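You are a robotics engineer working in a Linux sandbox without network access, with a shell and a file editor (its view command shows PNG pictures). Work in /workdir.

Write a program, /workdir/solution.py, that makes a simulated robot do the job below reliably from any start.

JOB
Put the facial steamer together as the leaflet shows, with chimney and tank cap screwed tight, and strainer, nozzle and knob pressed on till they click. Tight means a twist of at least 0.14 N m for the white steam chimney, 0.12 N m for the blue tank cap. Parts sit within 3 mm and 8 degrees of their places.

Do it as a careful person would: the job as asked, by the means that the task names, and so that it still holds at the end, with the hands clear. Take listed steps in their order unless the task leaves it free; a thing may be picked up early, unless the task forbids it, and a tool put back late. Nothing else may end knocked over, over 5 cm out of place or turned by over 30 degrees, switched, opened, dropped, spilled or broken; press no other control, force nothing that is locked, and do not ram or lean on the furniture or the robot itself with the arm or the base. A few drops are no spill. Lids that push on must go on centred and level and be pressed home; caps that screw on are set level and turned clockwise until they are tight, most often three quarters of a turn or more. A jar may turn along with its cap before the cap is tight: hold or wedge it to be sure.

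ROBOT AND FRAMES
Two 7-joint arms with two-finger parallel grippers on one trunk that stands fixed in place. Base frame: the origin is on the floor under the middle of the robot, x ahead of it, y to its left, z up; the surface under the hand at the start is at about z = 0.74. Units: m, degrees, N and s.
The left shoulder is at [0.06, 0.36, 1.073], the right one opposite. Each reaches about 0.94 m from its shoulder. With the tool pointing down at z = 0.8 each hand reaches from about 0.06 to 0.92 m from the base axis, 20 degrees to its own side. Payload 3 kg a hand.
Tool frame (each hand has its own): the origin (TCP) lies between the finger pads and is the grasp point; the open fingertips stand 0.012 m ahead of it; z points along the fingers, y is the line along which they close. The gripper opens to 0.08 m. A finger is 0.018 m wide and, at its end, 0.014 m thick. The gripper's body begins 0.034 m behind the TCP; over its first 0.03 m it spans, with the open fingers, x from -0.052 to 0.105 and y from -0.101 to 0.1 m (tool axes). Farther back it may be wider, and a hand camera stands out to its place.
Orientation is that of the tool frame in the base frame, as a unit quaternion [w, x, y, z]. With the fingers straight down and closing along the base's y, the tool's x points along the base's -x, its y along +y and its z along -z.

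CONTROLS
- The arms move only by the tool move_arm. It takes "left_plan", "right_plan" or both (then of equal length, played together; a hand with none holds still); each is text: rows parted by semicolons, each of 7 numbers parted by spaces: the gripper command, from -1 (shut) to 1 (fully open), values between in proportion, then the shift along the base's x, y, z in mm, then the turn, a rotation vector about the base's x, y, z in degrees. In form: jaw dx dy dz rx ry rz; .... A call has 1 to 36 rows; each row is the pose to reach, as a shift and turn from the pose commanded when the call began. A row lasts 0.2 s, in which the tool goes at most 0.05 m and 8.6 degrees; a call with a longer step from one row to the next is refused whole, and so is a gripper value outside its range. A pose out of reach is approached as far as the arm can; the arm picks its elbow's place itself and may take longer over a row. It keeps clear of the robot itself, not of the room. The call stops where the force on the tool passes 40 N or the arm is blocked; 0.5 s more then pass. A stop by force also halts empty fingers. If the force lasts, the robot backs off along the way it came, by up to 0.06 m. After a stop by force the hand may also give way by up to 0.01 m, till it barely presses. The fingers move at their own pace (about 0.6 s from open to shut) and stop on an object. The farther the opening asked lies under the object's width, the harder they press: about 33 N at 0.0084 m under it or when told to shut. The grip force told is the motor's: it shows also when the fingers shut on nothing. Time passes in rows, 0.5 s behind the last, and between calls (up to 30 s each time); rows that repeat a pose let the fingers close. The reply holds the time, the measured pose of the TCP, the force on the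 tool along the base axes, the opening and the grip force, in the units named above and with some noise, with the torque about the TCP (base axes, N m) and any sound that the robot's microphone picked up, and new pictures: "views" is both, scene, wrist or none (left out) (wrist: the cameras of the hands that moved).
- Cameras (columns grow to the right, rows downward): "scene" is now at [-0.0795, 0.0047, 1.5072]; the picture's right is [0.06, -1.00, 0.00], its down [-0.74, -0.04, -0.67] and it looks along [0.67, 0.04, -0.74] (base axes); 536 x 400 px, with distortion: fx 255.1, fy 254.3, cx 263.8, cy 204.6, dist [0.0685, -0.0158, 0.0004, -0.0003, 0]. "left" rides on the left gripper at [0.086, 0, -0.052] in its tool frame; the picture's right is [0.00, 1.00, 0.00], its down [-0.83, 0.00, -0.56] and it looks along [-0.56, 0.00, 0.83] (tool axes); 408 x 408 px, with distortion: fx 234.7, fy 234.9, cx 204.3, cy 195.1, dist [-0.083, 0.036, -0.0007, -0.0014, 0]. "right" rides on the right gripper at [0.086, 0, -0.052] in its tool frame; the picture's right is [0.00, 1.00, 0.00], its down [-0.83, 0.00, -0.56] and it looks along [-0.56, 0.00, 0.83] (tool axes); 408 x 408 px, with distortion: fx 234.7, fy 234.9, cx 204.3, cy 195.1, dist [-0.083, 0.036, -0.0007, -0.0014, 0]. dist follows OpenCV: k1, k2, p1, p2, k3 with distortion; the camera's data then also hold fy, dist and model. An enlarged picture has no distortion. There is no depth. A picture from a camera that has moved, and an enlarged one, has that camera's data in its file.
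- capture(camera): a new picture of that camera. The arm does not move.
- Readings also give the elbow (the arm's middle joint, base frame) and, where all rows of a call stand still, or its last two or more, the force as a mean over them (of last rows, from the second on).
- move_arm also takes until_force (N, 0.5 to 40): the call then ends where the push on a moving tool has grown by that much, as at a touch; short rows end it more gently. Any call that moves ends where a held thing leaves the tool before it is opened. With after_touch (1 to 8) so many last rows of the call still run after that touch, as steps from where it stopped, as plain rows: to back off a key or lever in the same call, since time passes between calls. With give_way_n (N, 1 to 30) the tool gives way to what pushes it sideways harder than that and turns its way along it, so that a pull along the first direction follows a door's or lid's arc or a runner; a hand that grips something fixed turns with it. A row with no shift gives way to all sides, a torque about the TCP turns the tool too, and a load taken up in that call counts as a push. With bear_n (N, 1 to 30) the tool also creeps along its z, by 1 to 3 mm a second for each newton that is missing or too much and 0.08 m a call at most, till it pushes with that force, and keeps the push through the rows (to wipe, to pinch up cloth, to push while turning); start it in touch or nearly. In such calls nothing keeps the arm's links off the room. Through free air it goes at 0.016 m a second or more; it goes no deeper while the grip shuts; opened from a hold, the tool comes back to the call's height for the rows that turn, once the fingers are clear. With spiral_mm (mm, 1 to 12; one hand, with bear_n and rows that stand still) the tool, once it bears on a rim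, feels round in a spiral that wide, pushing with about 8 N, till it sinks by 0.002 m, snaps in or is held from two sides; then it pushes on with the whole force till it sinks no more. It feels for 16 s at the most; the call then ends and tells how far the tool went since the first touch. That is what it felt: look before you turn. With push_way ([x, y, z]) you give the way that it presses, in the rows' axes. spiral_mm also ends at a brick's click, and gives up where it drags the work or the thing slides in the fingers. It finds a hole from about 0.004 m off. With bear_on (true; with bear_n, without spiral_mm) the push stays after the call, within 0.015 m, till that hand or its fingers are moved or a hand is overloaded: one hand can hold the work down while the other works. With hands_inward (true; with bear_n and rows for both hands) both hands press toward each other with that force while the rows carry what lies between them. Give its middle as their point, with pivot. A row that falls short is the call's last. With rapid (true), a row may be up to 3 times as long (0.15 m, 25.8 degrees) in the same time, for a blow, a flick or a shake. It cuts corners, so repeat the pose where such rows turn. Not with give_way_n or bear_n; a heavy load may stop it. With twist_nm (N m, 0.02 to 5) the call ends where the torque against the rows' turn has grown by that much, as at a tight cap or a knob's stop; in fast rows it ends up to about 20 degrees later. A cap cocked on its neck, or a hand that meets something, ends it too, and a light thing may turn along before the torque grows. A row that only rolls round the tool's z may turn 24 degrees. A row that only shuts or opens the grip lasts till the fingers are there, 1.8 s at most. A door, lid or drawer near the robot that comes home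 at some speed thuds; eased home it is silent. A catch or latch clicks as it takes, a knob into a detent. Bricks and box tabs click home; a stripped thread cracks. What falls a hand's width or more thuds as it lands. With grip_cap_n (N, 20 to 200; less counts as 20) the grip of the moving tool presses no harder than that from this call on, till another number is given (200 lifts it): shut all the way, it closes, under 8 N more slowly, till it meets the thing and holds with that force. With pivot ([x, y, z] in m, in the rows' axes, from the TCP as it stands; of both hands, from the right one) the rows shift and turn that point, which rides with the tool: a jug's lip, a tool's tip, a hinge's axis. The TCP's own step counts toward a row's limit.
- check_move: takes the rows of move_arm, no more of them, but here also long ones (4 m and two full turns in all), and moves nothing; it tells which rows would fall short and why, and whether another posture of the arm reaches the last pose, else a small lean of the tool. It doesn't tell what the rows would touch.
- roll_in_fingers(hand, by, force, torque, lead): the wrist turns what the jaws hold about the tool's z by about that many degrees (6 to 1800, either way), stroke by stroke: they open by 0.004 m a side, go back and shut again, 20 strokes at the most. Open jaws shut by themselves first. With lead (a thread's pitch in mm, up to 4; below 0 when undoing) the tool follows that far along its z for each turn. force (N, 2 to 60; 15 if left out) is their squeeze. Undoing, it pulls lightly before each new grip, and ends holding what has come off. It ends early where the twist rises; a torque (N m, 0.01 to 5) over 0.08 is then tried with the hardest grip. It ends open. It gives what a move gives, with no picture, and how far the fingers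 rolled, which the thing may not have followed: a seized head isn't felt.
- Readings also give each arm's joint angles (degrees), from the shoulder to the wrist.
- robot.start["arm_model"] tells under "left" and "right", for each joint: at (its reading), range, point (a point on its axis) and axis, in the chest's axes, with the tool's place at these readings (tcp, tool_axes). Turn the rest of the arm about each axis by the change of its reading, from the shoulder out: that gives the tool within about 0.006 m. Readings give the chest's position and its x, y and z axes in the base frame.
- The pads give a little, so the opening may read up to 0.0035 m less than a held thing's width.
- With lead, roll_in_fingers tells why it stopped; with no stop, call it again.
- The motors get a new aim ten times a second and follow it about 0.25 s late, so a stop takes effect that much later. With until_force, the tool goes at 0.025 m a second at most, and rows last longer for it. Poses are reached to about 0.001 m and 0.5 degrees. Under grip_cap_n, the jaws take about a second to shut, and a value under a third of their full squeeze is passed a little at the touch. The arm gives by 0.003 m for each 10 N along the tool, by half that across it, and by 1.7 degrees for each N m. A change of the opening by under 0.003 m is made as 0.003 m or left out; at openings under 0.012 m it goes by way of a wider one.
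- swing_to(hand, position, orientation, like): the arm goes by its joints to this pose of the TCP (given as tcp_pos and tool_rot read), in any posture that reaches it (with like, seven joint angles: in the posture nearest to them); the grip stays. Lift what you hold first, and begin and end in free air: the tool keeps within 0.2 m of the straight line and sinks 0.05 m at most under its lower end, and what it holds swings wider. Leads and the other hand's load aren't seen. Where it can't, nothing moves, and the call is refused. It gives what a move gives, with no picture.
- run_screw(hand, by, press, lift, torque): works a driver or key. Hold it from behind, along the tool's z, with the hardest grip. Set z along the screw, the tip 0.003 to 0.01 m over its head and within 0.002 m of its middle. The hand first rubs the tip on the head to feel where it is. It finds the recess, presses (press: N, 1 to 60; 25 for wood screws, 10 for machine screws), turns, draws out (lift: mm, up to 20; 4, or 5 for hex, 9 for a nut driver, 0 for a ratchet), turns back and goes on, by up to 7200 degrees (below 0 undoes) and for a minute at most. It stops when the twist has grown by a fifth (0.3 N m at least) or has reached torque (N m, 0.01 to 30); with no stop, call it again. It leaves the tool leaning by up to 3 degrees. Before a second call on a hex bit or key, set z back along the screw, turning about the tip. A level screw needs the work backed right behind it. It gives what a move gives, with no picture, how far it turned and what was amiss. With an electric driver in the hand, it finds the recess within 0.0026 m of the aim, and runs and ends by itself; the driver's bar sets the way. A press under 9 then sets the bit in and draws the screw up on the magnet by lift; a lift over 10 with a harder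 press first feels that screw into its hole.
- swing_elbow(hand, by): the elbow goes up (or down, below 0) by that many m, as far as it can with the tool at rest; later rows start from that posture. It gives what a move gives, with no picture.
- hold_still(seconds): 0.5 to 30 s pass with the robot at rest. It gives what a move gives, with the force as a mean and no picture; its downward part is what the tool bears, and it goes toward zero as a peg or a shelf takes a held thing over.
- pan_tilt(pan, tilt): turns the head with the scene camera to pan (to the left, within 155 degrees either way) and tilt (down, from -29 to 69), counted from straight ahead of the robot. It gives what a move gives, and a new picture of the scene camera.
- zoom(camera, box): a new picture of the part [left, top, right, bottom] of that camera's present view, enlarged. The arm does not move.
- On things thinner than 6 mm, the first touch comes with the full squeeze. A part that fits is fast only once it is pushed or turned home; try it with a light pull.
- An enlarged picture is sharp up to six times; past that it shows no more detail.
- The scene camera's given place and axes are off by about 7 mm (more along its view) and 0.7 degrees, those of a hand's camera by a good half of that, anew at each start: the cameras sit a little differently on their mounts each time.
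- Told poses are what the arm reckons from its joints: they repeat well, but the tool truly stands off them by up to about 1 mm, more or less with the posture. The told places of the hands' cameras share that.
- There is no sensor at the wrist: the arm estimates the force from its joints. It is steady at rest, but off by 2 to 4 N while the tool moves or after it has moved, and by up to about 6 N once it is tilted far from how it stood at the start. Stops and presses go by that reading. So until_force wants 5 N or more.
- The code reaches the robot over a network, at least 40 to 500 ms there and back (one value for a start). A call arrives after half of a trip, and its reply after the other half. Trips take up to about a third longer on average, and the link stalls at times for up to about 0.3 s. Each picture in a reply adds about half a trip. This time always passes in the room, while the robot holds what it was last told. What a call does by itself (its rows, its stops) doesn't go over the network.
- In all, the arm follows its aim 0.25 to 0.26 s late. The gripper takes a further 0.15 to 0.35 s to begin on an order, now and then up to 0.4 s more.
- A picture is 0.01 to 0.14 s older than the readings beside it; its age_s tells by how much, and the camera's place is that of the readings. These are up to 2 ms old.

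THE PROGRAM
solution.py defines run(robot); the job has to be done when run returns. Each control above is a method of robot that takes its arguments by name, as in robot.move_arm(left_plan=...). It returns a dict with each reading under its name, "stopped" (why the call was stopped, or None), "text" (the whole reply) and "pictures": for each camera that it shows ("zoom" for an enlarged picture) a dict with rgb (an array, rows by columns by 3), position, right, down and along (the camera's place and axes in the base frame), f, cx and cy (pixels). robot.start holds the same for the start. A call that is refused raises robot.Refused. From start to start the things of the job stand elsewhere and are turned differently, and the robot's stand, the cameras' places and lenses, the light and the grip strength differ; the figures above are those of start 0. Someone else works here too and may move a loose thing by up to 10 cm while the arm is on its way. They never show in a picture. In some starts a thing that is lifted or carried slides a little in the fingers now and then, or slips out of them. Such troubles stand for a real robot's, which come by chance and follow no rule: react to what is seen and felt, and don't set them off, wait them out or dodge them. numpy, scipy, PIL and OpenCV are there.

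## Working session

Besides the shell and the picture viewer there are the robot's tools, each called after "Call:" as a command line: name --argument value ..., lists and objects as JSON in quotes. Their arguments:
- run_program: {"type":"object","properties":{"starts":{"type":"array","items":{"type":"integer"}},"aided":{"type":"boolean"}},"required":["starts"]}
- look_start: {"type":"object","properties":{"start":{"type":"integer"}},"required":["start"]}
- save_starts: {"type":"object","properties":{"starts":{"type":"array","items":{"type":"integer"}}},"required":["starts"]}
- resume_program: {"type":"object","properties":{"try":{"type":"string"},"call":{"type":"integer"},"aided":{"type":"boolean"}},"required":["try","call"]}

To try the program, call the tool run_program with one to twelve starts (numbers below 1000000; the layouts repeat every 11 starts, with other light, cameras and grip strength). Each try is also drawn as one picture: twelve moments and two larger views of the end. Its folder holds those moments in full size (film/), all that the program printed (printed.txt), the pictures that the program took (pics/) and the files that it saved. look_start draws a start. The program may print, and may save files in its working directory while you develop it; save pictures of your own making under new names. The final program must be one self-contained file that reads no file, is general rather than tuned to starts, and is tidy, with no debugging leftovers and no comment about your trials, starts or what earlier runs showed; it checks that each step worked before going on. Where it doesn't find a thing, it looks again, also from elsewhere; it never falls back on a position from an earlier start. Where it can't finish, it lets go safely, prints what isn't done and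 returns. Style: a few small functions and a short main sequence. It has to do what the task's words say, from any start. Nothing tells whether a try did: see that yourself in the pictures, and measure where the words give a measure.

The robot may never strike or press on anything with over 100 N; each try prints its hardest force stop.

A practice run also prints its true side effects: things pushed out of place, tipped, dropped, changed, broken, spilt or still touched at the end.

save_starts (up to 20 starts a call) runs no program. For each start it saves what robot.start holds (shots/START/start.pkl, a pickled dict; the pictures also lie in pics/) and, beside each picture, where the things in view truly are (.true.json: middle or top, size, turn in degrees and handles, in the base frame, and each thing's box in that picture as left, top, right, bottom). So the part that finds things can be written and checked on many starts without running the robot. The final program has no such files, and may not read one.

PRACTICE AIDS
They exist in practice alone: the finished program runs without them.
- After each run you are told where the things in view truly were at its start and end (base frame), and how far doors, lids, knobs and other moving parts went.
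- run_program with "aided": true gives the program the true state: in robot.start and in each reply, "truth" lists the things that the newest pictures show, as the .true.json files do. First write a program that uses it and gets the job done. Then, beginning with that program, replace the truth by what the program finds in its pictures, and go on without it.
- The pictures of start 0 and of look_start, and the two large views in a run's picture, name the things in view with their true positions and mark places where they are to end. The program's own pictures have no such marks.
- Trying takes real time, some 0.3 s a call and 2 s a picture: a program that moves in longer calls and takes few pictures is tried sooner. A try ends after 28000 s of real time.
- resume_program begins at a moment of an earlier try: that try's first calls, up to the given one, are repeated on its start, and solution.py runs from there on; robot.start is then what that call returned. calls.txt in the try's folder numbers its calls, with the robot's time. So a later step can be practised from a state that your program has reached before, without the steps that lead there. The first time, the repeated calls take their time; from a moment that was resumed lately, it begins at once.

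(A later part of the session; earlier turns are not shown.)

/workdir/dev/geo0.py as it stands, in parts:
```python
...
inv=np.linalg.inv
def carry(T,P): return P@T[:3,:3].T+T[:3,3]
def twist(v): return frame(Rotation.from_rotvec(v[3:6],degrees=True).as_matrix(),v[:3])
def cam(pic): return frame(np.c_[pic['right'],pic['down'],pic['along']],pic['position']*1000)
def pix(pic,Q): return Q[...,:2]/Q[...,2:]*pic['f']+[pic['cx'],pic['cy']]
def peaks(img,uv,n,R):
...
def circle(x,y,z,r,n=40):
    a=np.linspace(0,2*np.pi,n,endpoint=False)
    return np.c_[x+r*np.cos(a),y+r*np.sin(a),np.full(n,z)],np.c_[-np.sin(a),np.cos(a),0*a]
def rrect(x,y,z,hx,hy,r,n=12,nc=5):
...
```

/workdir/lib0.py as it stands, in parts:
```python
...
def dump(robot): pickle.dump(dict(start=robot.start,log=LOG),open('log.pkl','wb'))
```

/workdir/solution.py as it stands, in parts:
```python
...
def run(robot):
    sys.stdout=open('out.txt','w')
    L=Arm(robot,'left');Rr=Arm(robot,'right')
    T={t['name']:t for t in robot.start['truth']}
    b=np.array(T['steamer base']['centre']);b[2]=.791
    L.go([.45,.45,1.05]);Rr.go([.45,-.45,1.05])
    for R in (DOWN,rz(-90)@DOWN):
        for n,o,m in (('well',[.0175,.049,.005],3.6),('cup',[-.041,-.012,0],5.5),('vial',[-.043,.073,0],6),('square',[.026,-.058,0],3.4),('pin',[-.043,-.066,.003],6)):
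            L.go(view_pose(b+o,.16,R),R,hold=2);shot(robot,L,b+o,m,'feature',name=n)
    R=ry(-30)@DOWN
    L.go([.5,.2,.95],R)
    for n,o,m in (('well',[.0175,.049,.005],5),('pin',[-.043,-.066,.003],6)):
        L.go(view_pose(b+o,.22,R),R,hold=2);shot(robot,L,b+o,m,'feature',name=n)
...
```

```bash
cd /workdir; grep -v -E '^(chest|head|left_wrist|right_wrist|left_elbow|right_elbow|left_tool|right_tool|.*allow a turn|right_force|right_grip|left_grip)' runs/007_start5/out.txt | cut -c1-330 | tr '\n' '|' | cut -c1-5000; echo; grep -B1 swing runs/007_start5/calls.txt | tr '\n' ';'; python3 - <<'E'
from PIL import Image
import pickle
L=pickle.load(open('runs/007_start5/log.pkl','rb'))['log']
print(len(L))
idx=[0,1,3,4,10,11,12,13,14,15,16,17,18,20,22,23,27,28,30,31]
W=Image.new('RGB',(360*5,360*4))
for i,j in enumerate(idx): W.paste(Image.fromarray(L[j]['pic']['rgb']).rotate(180).resize((360,360),Image.LANCZOS),((i%5)*360,(i//5)*360))
W.save(f'/workdir/pics/m.png')
E
```

```text
ring 0.053 0.0531 0.4 [0.1, -1.4, 0.7]|ring 0.051 0.0503 1.2 [-0.1, -1.4, 1.4]|ring 0.049 0.049 2.2 [-0.1, -1.2, 1.4]|ring 0.047 0.047 0.8 [-0.7, -1.8, 2.8]|ring 0.045 0.0447 1.0 [0.0, -0.8, -0.2]|orange seal ring width 0.0447 force 1.0 [0.0, -0.8, -0.2]|time_s: 89.7|left_tcp_pos: [0.5713, 0.539, 0.9996]|left_force: [0.4, -1.1, -1.1]|left_width: 0.0445|left_joint angles: [-21.0, 3.6, 1.7, 125.1, 0.1, 51.2, -19.2]|right_tcp_pos: [0.4498, -0.4001, 1.0496]|right_width: 0.08|right_joint angles: [1.3, -26.4, -6.9, 148.7, -3.6, 57.4, -3.2]|SWING time_s: 92.5|left_tcp_pos: [0.5009, 0.0009, 1.0092]|left_force: [-0.2, -1.6, -0.6]|left_width: 0.0445|left_joint angles: [9.6, 8.5, 30.4, 118.7, -5.2, 54.2, -47.2]|right_tcp_pos: [0.4497, -0.4004, 1.0497]|right_width: 0.08|right_joint angles: [1.3, -26.3, -6.9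, 148.6, -3.6, 57.4, -3.2]|STOP stopped in row 2 (left hand): the force on the tool passed its limit at 40 N (the readings are from after the stop); the commanded pose is now the measured one|ring 0.053 0.0525 0.2 [0.0, -1.5, 0.3]|ring 0.051 0.0505 0.0 [0.0, -1.5, 0.2]|ring 0.049 0.0495 0.0 [-0.1, -1.3, 0.3]|ring 0.047 0.0475 0.1 [-0.1, -1.3, 0.2]|ring 0.045 0.0445 0.0 [-0.1, -1.3, 0.2]|yellow measuring cup width 0.0445 force 0.0 [-0.1, -1.3, 0.2]|time_s: 154.6|left_tcp_pos: [0.578, -0.1104, 0.9994]|left_force: [0.5, -2.0, -1.2]|left_width: 0.0445|left_joint angles: [22.0, 33.0, 25.8, 85.7, -15.1, 64.9, 50.7]|right_tcp_pos: [0.4503, -0.3991, 1.0495]|right_width: 0.08|right_joint angles: [1.5, -26.1, -7.0, 148.4, -3.5, 57.7, -2.7]|stops so far: 1, the hardest at 40 N|SWING time_s: 157.9|left_tcp_pos: [0.5002, 0.0001, 1.0182]|left_force: [-0.3, -1.5, 0.1]|left_width: 0.0445|left_joint angles: [19.3, 6.9, 20.5, 118.5, -2.9, 54.8, -48.7]|right_tcp_pos: [0.4502, -0.3991, 1.0495]|right_width: 0.08|right_joint angles: [1.5, -26.1, -7.0, 148.4, -3.5, 57.7, -2.7]|stops so far: 1, the hardest at 40 N|blue tank cap width 0.0349 force 32.0 [-2.1, -0.4, 0.8]|time_s: 194.4|left_tcp_pos: [0.4508, 0.399, 1.05]|left_force: [0.4, -2.9, -0.2]|left_width: 0.0795|left_joint angles: [8.7, -26.7, -13.9, 148.2, -6.9, 58.0, -0.2]|right_tcp_pos: [0.6559, -0.2749, 0.9996]|right_width: 0.0349|right_joint angles: [10.9, 13.4, -2.9, 111.8, 0.8, 55.1, -52.2]|stops so far: 1, the hardest at 40 N|SWING time_s: 196.6|left_tcp_pos: [0.4502, 0.3993, 1.0502]|left_force: [0.4, -2.2, -0.7]|left_width: 0.0795|left_joint angles: [8.7, -26.7, -13.9, 148.3, -7.0, 58.0, -0.2]|right_tcp_pos: [0.5001, -0.0002, 1.014]|right_width: 0.0349|right_joint angles: [26.7, 7.1, 12.9, 118.5, -1.9, 54.7, -49.1]|stops so far: 1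, the hardest at 40 N|SWING time_s: 224.0|left_tcp_pos: [0.4496, 0.3998, 1.0503]|left_force: [0.3, -1.5, 0.1]|left_width: 0.0795|left_joint angles: [7.1, -26.6, -12.4, 148.2, -6.5, 58.2, -0.5]|right_tcp_pos: [0.5498, 0.0, 1.0001]|right_width: 0.0799|right_joint angles: [-6.2, 21.5, 26.9, 125.9, 101.0, 71.5, -148.6]|stops so far: 1, the hardest at 40 N|SWING time_s: 227.1|left_tcp_pos: [0.4497, 0.3998, 1.0503]|left_force: [0.8, -1.3, 0.4]|left_width: 0.0795|left_joint angles: [7.1, -26.6, -12.4, 148.2, -6.5, 58.2, -0.5]|right_tcp_pos: [0.5501, -0.3004, 0.9994]|right_width: 0.0799|right_joint angles: [-37.2, -5.5, 43.8, 134.6, 5.2, 49.4, -196.7]|stops so far: 1, the hardest at 40 N|SWING time_s: 233.6|left_tcp_pos: [0.4496, 0.3997, 1.0503]|left_force: [0.3, -1.0, 0.9]|left_width: 0.0795|left_joint angles: [7.1, -26.6, -12.4, 148.2, -6.5, 58.2, -0.5]|right_tcp_pos: [0.5498, -0.3002, 1.0005]|right_width: 0.0799|right_joint angles: [-84.3, -54.2, 80.6, 130.1, 56.5, 74.0, 47.4]|stops so far: 1, the hardest at 40 N|{'stopped': None, 'text': 'right hand would fall short: row 1 (row 1: joint 1 at its end (1 is at the shoulder); short by 0.098 m and 0.0 degrees; no clear posture reaches the last pose from here)', 'right hand would fall short': 'row 1 (row 1: joint 1 at its end (1 is at the shoulder); short by 0.098 m and 0.0 degrees; no clear|

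66 89.9 s zoom;67 92.5 s swing_to;--;106 154.7 s zoom;107 157.9 s swing_to;--;127 194.5 s zoom;128 196.6 s swing_to;--;141 220.8 s move_arm;142 224.0 s swing_to;143 227.1 s swing_to;144 233.6 s swing_to;37
```

View /workdir/pics/m.png

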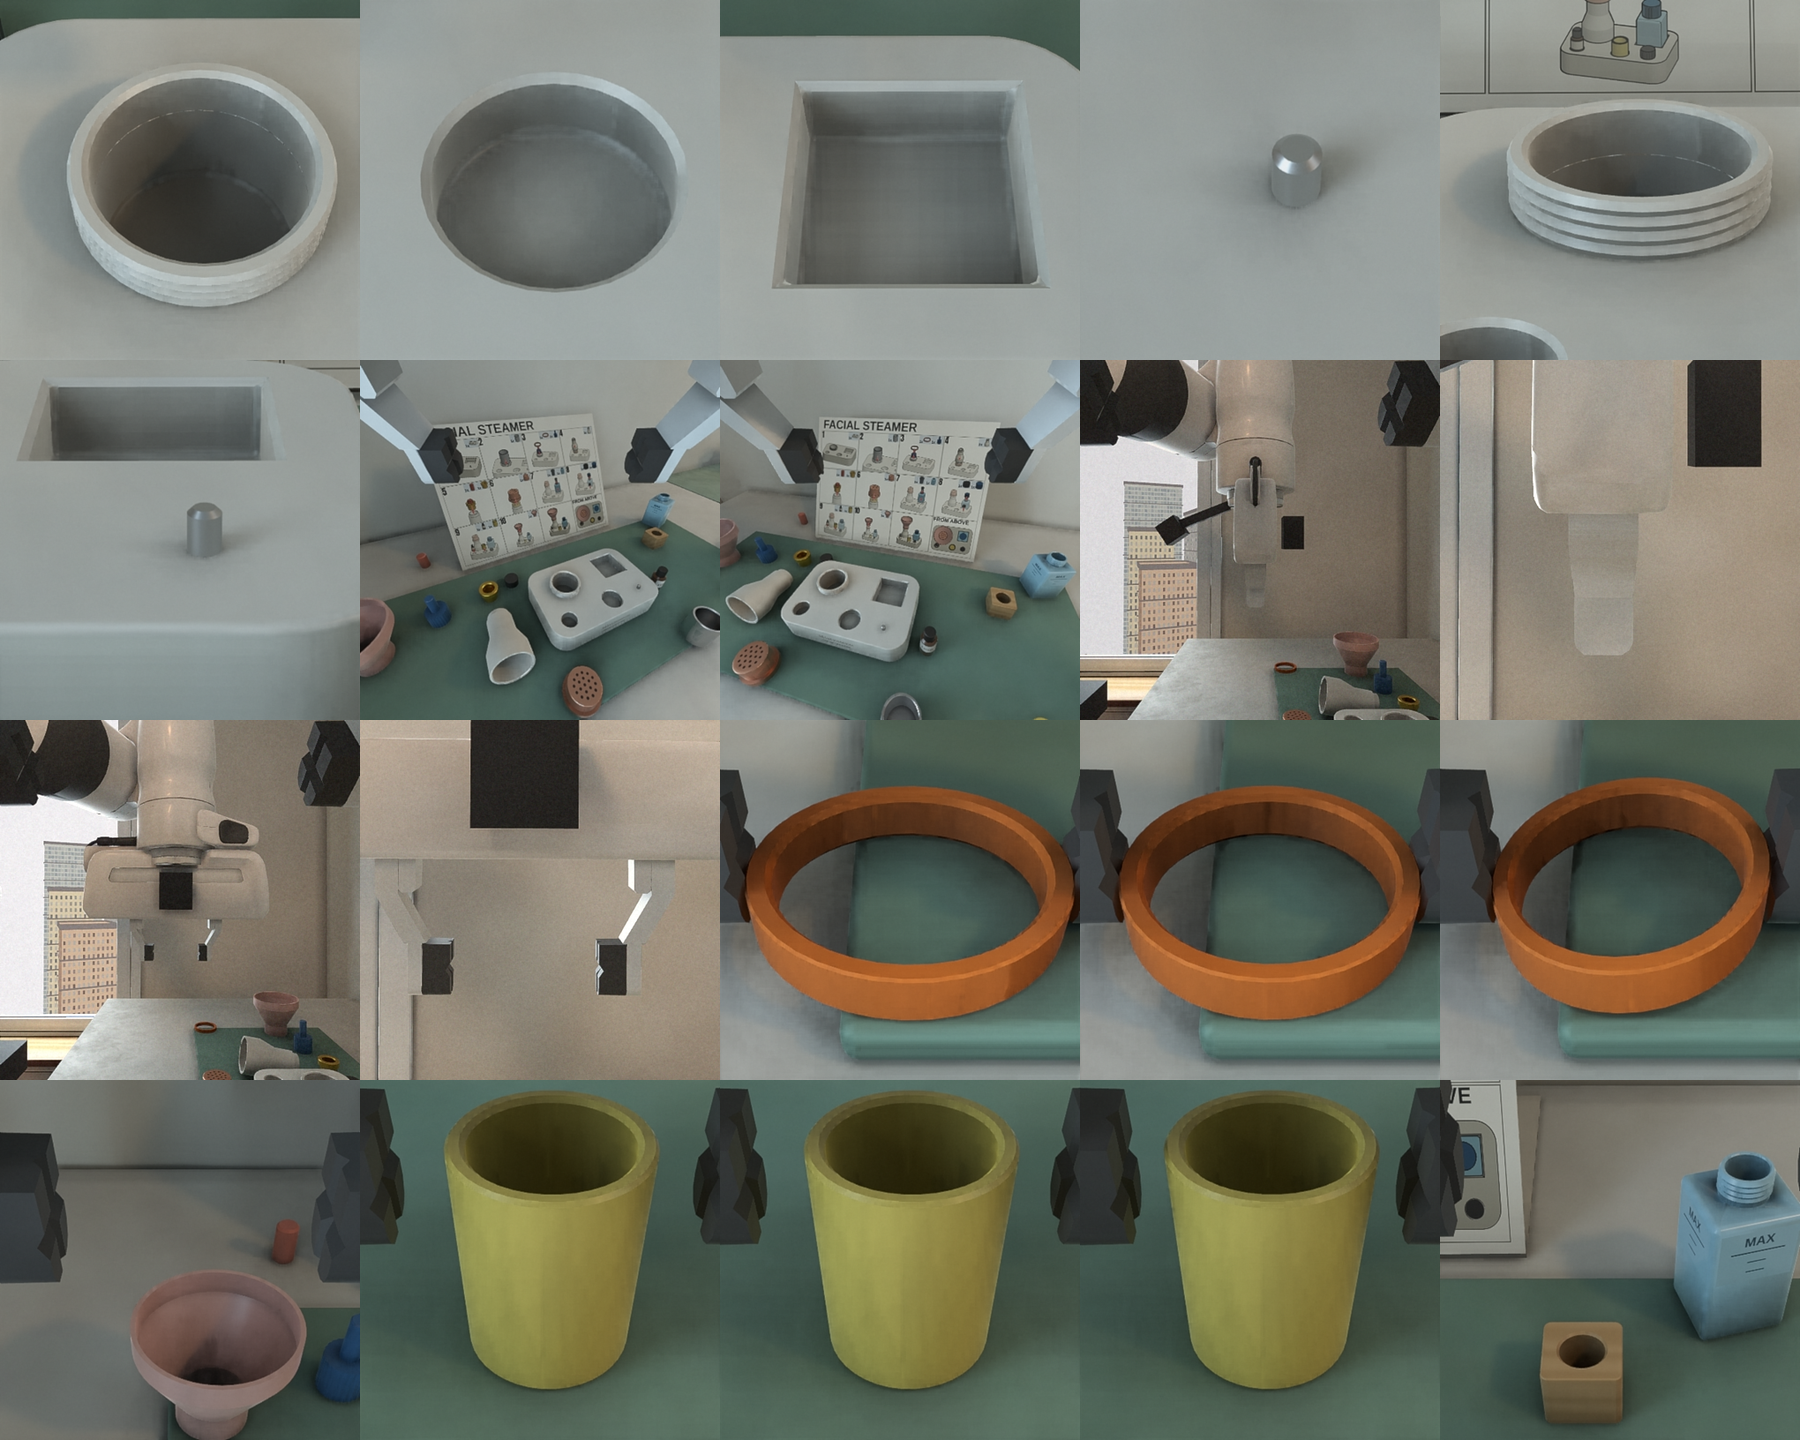

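```bash
cd /workdir/dev && cat > fitbase.py <<'E'
from geo0 import *
def prep(rgb): return cv2.GaussianBlur(rgb.astype(np.float32)/255,(0,0),.7)
L=[];X0=[]
starts=list(range(11))
for s in starts:
    d=pickle.load(open(f'../runs/006_start{s}/log.pkl','rb'))
    b=[t for t in d['start']['truth'] if t['name']=='steamer base'][0]['centre']
    X0.append([b[0]*1000,b[1]*1000,791,0]+[0]*12)
    for l in d['log']:
        if l['tag']=='base': L.append(dict(l,k=starts.index(s)))
    del d
L+=[dict(l,k=5) for l in pickle.load(open('../runs/007_start5/log.pkl','rb'))['log'] if l['tag']=='feature']
G=dict(hx=69.5,hy=104,rc=28,wx=17.4,wy=48.7,wz=13.5,wr=22.8,wc=1.2,wo=26,wf=-28,cx=-40.8,cy=-11.8,cr=16.5,cc=1.2,cf=-14,vx=-42.7,vy=72.6,vr=12.5,vf=-16,sx=25.8,sy=-57.5,sh=25.6,sc=1.2,sf=-16,zb=-43,px=-42.7,py=-65.5,pz=8,pr=3,bx=70,by=104.5)
keys=list(G);ng=len(keys)
def model(g):
    out=[rrect(0,0,-.5,g['hx'],g['hy'],g['rc']),rrect(0,0,g['zb'],g['bx'],g['by'],g['rc']),
     circle(g['wx'],g['wy'],g['wz'],g['wr']+g['wc']),circle(g['wx'],g['wy'],g['wz']-g['wc'],g['wr']),circle(g['wx'],g['wy'],g['wz'],g['wo']),
     circle(g['cx'],g['cy'],0,g['cr']+g['cc']),circle(g['cx'],g['cy'],-g['cc'],g['cr']),circle(g['vx'],g['vy'],0,g['vr']+g['cc']),circle(g['vx'],g['vy'],-g['cc'],g['vr']),
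     rrect(g['sx'],g['sy'],0,g['sh']+g['sc'],g['sh']+g['sc'],2,8,0),rrect(g['sx'],g['sy'],-g['sc'],g['sh'],g['sh'],2,8,0),
     circle(g['px'],g['py'],g['pz']-1,g['pr'],12),circle(g['px'],g['py'],0,g['pr'],12),
     circle(g['wx'],g['wy'],g['wf'],g['wr']),circle(g['cx'],g['cy'],g['cf'],g['cr']),circle(g['vx'],g['vy'],g['vf'],g['vr']),rrect(g['sx'],g['sy'],g['sf'],g['sh'],g['sh'],2,8,0)]
    return np.vstack([o[0] for o in out]),np.vstack([o[1] for o in out]),np.concatenate([np.full(len(o[0]),i) for i,o in enumerate(out)])
x=np.r_[[G[k] for k in keys],np.ravel(X0)].astype(float);x0=x.copy()
def project(y,l,M):
    P,T,I=M
    h=y[4:10] if l['side']=='right' else y[10:]
    A=inv(cam(l['pic'])@twist(h))@twist([*y[:3],0,0,y[3]])
    uv=pix(l['pic'],carry(A,P));t=pix(l['pic'],carry(A,P+.1*T))-uv;t/=np.linalg.norm(t,axis=1,keepdims=True)
    e=inv(A)[:3,3]-P;e/=np.linalg.norm(e,axis=1,keepdims=True);N=np.c_[T[:,1],-T[:,0],0*T[:,0]];face=(e*N).sum(1)
    vis=np.select([I==0,I==1,I==11,I==12,I>=13,np.isin(I,(3,6,8,10))],[face<-.03,face>.1,face<0,face>.2,face<-.3*(I!=13)-.25*(I==13),face<e[:,2]],True)
    vis&=(I<13)|(e[:,2]>.7)
    return uv,np.c_[t[:,1],-t[:,0]],vis
for l in L: l['img']=prep(l['pic']['rgb'])
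for it,sig in enumerate((6,5,4,3,2,2,1.5,1.5,1,1,1,.8,.8,.8,.8,.8)):
    pw=np.full(len(x),.02);pw[:ng]=1e4 if it<6 else .5
    H=np.diag(pw);b=H@(x0-x);res=[]
    M=model(dict(zip(keys,x)));Ms=[model(dict(zip(keys,x[:ng]+.01*e))) for e in np.eye(ng)]
    for l in L:
        o=ng+16*l['k'];y=x[o:o+16]
        uv,n,vis=project(y,l,M)
        J=np.stack([((project(y,l,m)[0]-uv)*n).sum(1)/.01 for m in Ms]+[((project(y+.01*e,l,M)[0]-uv)*n).sum(1)/.01 for e in np.eye(16)],1)
        sg=sig*(3 if l['tag']=='feature' else 1)
        d,s=peaks(l['img'],uv,n,int(3*sg)+1)
        w=s**2/(s**2+.02**2)*np.exp(-.5*(d/sg)**2);W=w.sum(1);m=(w*d).sum(1)/(W+1e-9);W=W/(W+.3)*vis*(uv>3).all(1)*(uv<404).all(1)*(.5 if l['tag']=='feature' else 1)
        ix=np.r_[0:ng,o:o+16]
        H[np.ix_(ix,ix)]+=J.T@(W[:,None]*J);b[ix]+=J.T@(W*m);res.append(np.sqrt((W*m*m).sum()/W.sum()))
    x+=np.linalg.solve(H,b)
print({k:round(float(v),2) for k,v in zip(keys,x)})
np.set_printoptions(suppress=True,linewidth=200)
Y=x[ng:].reshape(-1,16);print((Y-np.array(X0)).round(2));print(np.round(res[-24:],2))
pickle.dump({s:{'right':twist(y[4:10]),'left':twist(y[10:]),'base':y[:4]} for s,y in zip(starts,Y)},open('cal.pkl','wb'))
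W=Image.new('RGB',(612*3,612*1));M=model(dict(zip(keys,x)))
for i,l in enumerate([L[-12],L[-9],L[-3]]):
    im=Image.fromarray(l['pic']['rgb']).resize((612,612),Image.BICUBIC);d=ImageDraw.Draw(im)
    uv,n,vis=project(Y[l['k']],l,M)
    for u,v in (uv[vis]+.5)*1.5-.5: d.rectangle((round(u)-0,round(v)-0,round(u)+1,round(v)+1),fill=(255,0,0))
    W.paste(im,(i*612,0))
W.save('../pics/m.png')
E
time python3 fitbase.py
```

```text
{'hx': 70.05, 'hy': 104.99, 'rc': 28.31, 'wx': 16.98, 'wy': 48.4, 'wz': 12.87, 'wr': 23.65, 'wc': 1.15, 'wo': 24.86, 'wf': -27.35, 'cx': -41.02, 'cy': -11.88, 'cr': 16.62, 'cc': -0.01, 'cf': -15.01, 'vx': -43.01, 'vy': 72.95, 'vr': 12.51, 'vf': -16.22, 'sx': 25.7, 'sy': -57.81, 'sh': 25.45, 'sc': 0.13, 'sf': -16.98, 'zb': -42.55, 'px': -42.47, 'py': -67.14, 'pz': 8.55, 'pr': 1.96, 'bx': 69.73, 'by': 104.76}
[[ 0.03 -1.26  1.59 -0.28  2.81  0.06 -3.57 -0.35 -0.54  0.29 -0.67 -1.2  -2.97 -0.32 -0.39  0.11]
 [ 0.16  0.79  1.6   0.18 -0.22 -1.48  2.27  0.    0.04 -0.41 -0.37  4.44  3.38  0.01  0.08  0.13]
 [ 0.52 -0.1   2.03 -0.05  2.51  1.86  6.27  0.28 -0.32  0.21 -1.33 -0.78 -0.85  0.62  0.36 -0.4 ]
 [ 0.26  0.44  1.58 -0.04  5.38 -3.31 -0.18  0.28 -0.5  -0.41  1.5   1.29  2.5   0.24 -0.2   0.37]
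 [-0.26 -0.72  1.26  0.12 -1.64 -0.09  7.61 -0.16 -0.15  0.18 -0.5   7.02 -3.99 -0.26  0.24 -0.26]
 [-0.24 -0.41  2.13 -0.02 -0.94  2.68  4.83 -0.44 -0.68 -0.03  1.17  0.02  6.54 -0.42  0.21  0.22]
 [ 0.02 -0.04  1.96 -0.02 -3.12 -3.91  7.13 -0.03 -0.23  0.43  1.48  0.08 -0.91 -0.23 -0.01  0.34]
 [ 0.31 -0.69  2.35 -0.47 -6.99 -3.58 -0.99 -0.21  0.71  0.89  6.38  1.85 -9.67  0.02 -0.67  0.26]
 [-0.5   0.14  1.95  0.25  1.64 -4.71  7.11 -0.12  0.37 -0.9  -0.37 -2.44 -4.2  -0.31  0.19 -0.28]
 [ 0.36  0.4   1.98  0.22 -0.84  4.33 -7.34  0.35 -0.24 -0.29 -2.39  3.02 -9.68  0.36  0.21 -0.24]
 [-0.    0.27  1.62 -0.13 -3.83  0.14  3.25 -0.07 -0.29  0.53  1.9   0.68  2.13 -0.34 -0.07 -0.25]]
[0.49 0.62 0.75 0.67 0.72 0.53 0.37 0.49 0.69 0.56 0.71 0.66 1.44 0.63 0.64 0.8  1.51 1.57 0.71 0.74 1.1  1.15 1.2  1.46]
real	1m54.475s
user	2m40.104s
sys	0m0.848s
```

View /workdir/pics/m.png

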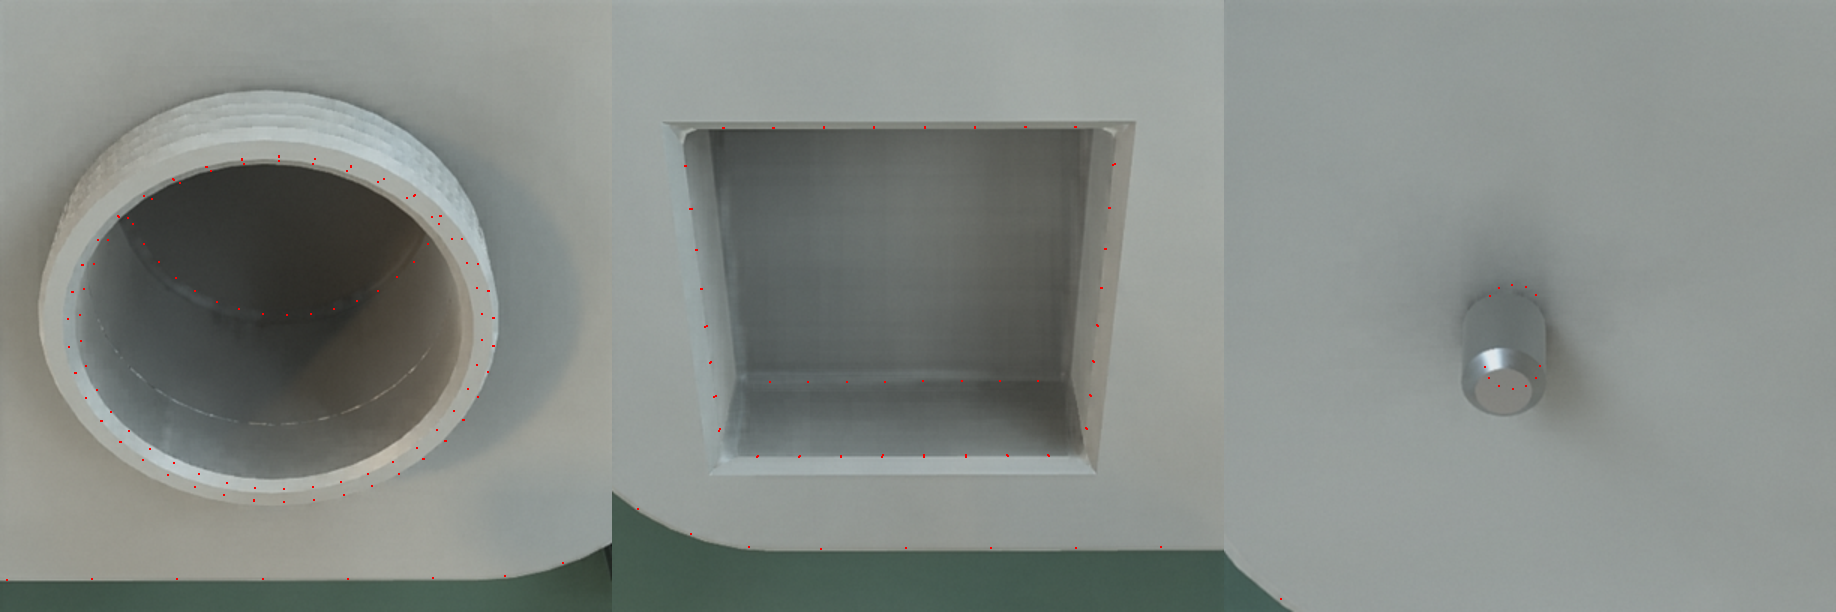

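```bash
cd /workdir/dev && cat > feat.py <<'E'
from geo0 import *
from scipy.optimize import least_squares
def prep(rgb): return cv2.GaussianBlur(rgb.astype(np.float32)/255,(0,0),.9)
cal=pickle.load(open('cal.pkl','rb'))[5]
L=[l for l in pickle.load(open('../runs/007_start5/log.pkl','rb'))['log'] if l['tag']=='feature']
B=twist([*cal['base'][:3],0,0,cal['base'][3]])
spec={'well':((17,48.5),dict(z=13,r=22.7,c=1.2,o=25.8,f=-27.5,t=27,tz=11.5),lambda g:[(circle(0,0,g['z'],g['r']+g['c']),0),(circle(0,0,g['z']-g['c'],g['r']),1),(circle(0,0,g['z'],g['o']),0),(circle(0,0,0,g['r']),2),(circle(0,0,g['f'],g['r']),3)]),
'cup':((-41,-12),dict(r=16.5,c=1.3,f=-15),lambda g:[(circle(0,0,0,g['r']+g['c']),0),(circle(0,0,-g['c'],g['r']),1),(circle(0,0,g['f'],g['r']),3)]),
'vial':((-43,73),dict(r=12.5,c=1.3,f=-16),lambda g:[(circle(0,0,0,g['r']+g['c']),0),(circle(0,0,-g['c'],g['r']),1),(circle(0,0,g['f'],g['r']),3)]),
'square':((26,-58),dict(r=25.5,c=1.7,f=-17),lambda g:[(rrect(0,0,0,g['r']+g['c'],g['r']+g['c'],3,10,0),0),(rrect(0,0,-g['c'],g['r'],g['r'],3,10,0),1),(rrect(0,0,g['f'],g['r'],g['r'],3,10,0),3)]),
'pin':((-42.5,-66.5),dict(r=3,c=1,z=9),lambda g:[(circle(0,0,g['z'],g['r']-g['c'],20),0),(circle(0,0,g['z']-g['c'],g['r'],20),0),(circle(0,0,0,g['r'],20),4)])}
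W=Image.new('RGB',(408*4,408*2));k=0
for name,(c,G,mod) in spec.items():
    V=[l for l in L if l['name']==name];keys=list(G)
    def project(x,i):
        out=mod(dict(zip(keys,x)));P=np.vstack([o[0][0] for o in out])+[*c,0];T=np.vstack([o[0][1] for o in out]);I=np.concatenate([np.full(len(o[0][0]),o[1]) for o in out])
        pic=V[i]['pic'];A=inv(cam(pic)@cal['left'])@B
        uv=pix(pic,carry(A,P));t=pix(pic,carry(A,P+.1*T))-uv;t/=np.linalg.norm(t,axis=1,keepdims=True)
        e=inv(A)[:3,3]-P;e/=np.linalg.norm(e,axis=1,keepdims=True);face=(e*np.c_[T[:,1],-T[:,0],0*T[:,0]]).sum(1)
        vis=np.select([I==1,I==2,I==3,I==4],[face<e[:,2],face<-.3,(face<-.35)&(e[:,2]>.7),face>.2],True)
        return uv+x[len(keys)+2*i:len(keys)+2*i+2],np.c_[t[:,1],-t[:,0]],vis
    x=np.r_[[G[a] for a in keys],np.zeros(2*len(V))].astype(float)
    for i,l in enumerate(V):
        img=prep(l['pic']['rgb']);gx=cv2.Sobel(img.mean(2),-1,1,0);gy=cv2.Sobel(img.mean(2),-1,0,1);uv,n,vis=project(x,i);best=-1
        for du in range(-12,13):
            for dv in range(-12,13):
                q=np.clip(np.round(uv[vis]+[du,dv]).astype(int),0,407);s=np.sqrt(np.abs(gx[q[:,1],q[:,0]]*n[vis,0]+gy[q[:,1],q[:,0]]*n[vis,1])).sum()
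                if s>best: best=s;x[len(keys)+2*i:len(keys)+2*i+2]=du,dv;sh=(du,dv)
                x[len(keys)+2*i:len(keys)+2*i+2]=sh
    x0=x.copy()
    for sig in(2,2,1.5,1.5,1,1,1):
        H=np.eye(len(x))*.1;b=H@(x0-x)
        for i,l in enumerate(V):
            uv,n,vis=project(x,i);J=np.stack([((project(x+.01*e,i)[0]-uv)*n).sum(1)/.01 for e in np.eye(len(x))],1)
            d,s=peaks(prep(l['pic']['rgb']),uv,n,int(3*sig)+1)
            w=s**2/(s**2+.01**2)*np.exp(-.5*(d/sig)**2);S=w.sum(1);m=(w*d).sum(1)/(S+1e-9);S=S/(S+.3)*vis
            H+=J.T@(S[:,None]*J);b+=J.T@(S*m)
        x+=np.linalg.solve(H,b)
    print(name,{a:round(float(v),2) for a,v in zip(keys,x)},x[len(keys):].round(1),[round(l['pic']['f']/160,1) for l in V])
    for i in ([0,2] if name in('well','pin') else [0]):
        im=Image.fromarray(V[i]['pic']['rgb']);d=ImageDraw.Draw(im);uv,n,vis=project(x,i)
        for u,v in uv[vis]: d.point((round(u),round(v)),fill=(255,0,0))
        W.paste(im,((k%4)*408,(k//4)*408));k+=1
W.save('../pics/m.png')
E
python3 feat.py
```

```text
well {'z': 12.35, 'r': 22.69, 'c': 1.24, 'o': 26.16, 'f': -27.17, 't': 27.0, 'tz': 11.5} [-8.8 -0.9 -5.5 10.  -7.3  2.6] [5.2, 5.2, 7.3]
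cup {'r': 16.72, 'c': 1.22, 'f': -14.56} [ 1.3  6.4 -0.7  4.3] [8.1, 8.1]
vial {'r': 12.63, 'c': 1.23, 'f': -15.33} [-0.5  6.5 -0.3  7.3] [8.8, 8.8]
square {'r': 25.7, 'c': 1.82, 'f': -19.01} [ 0.9  4.8 -0.3  3.9] [4.9, 4.9]
pin {'r': 3.02, 'c': 1.03, 'z': 8.66} [-13.8   1.5  -5.2  15.4  -8.7   1. ] [8.8, 8.8, 8.8]
```

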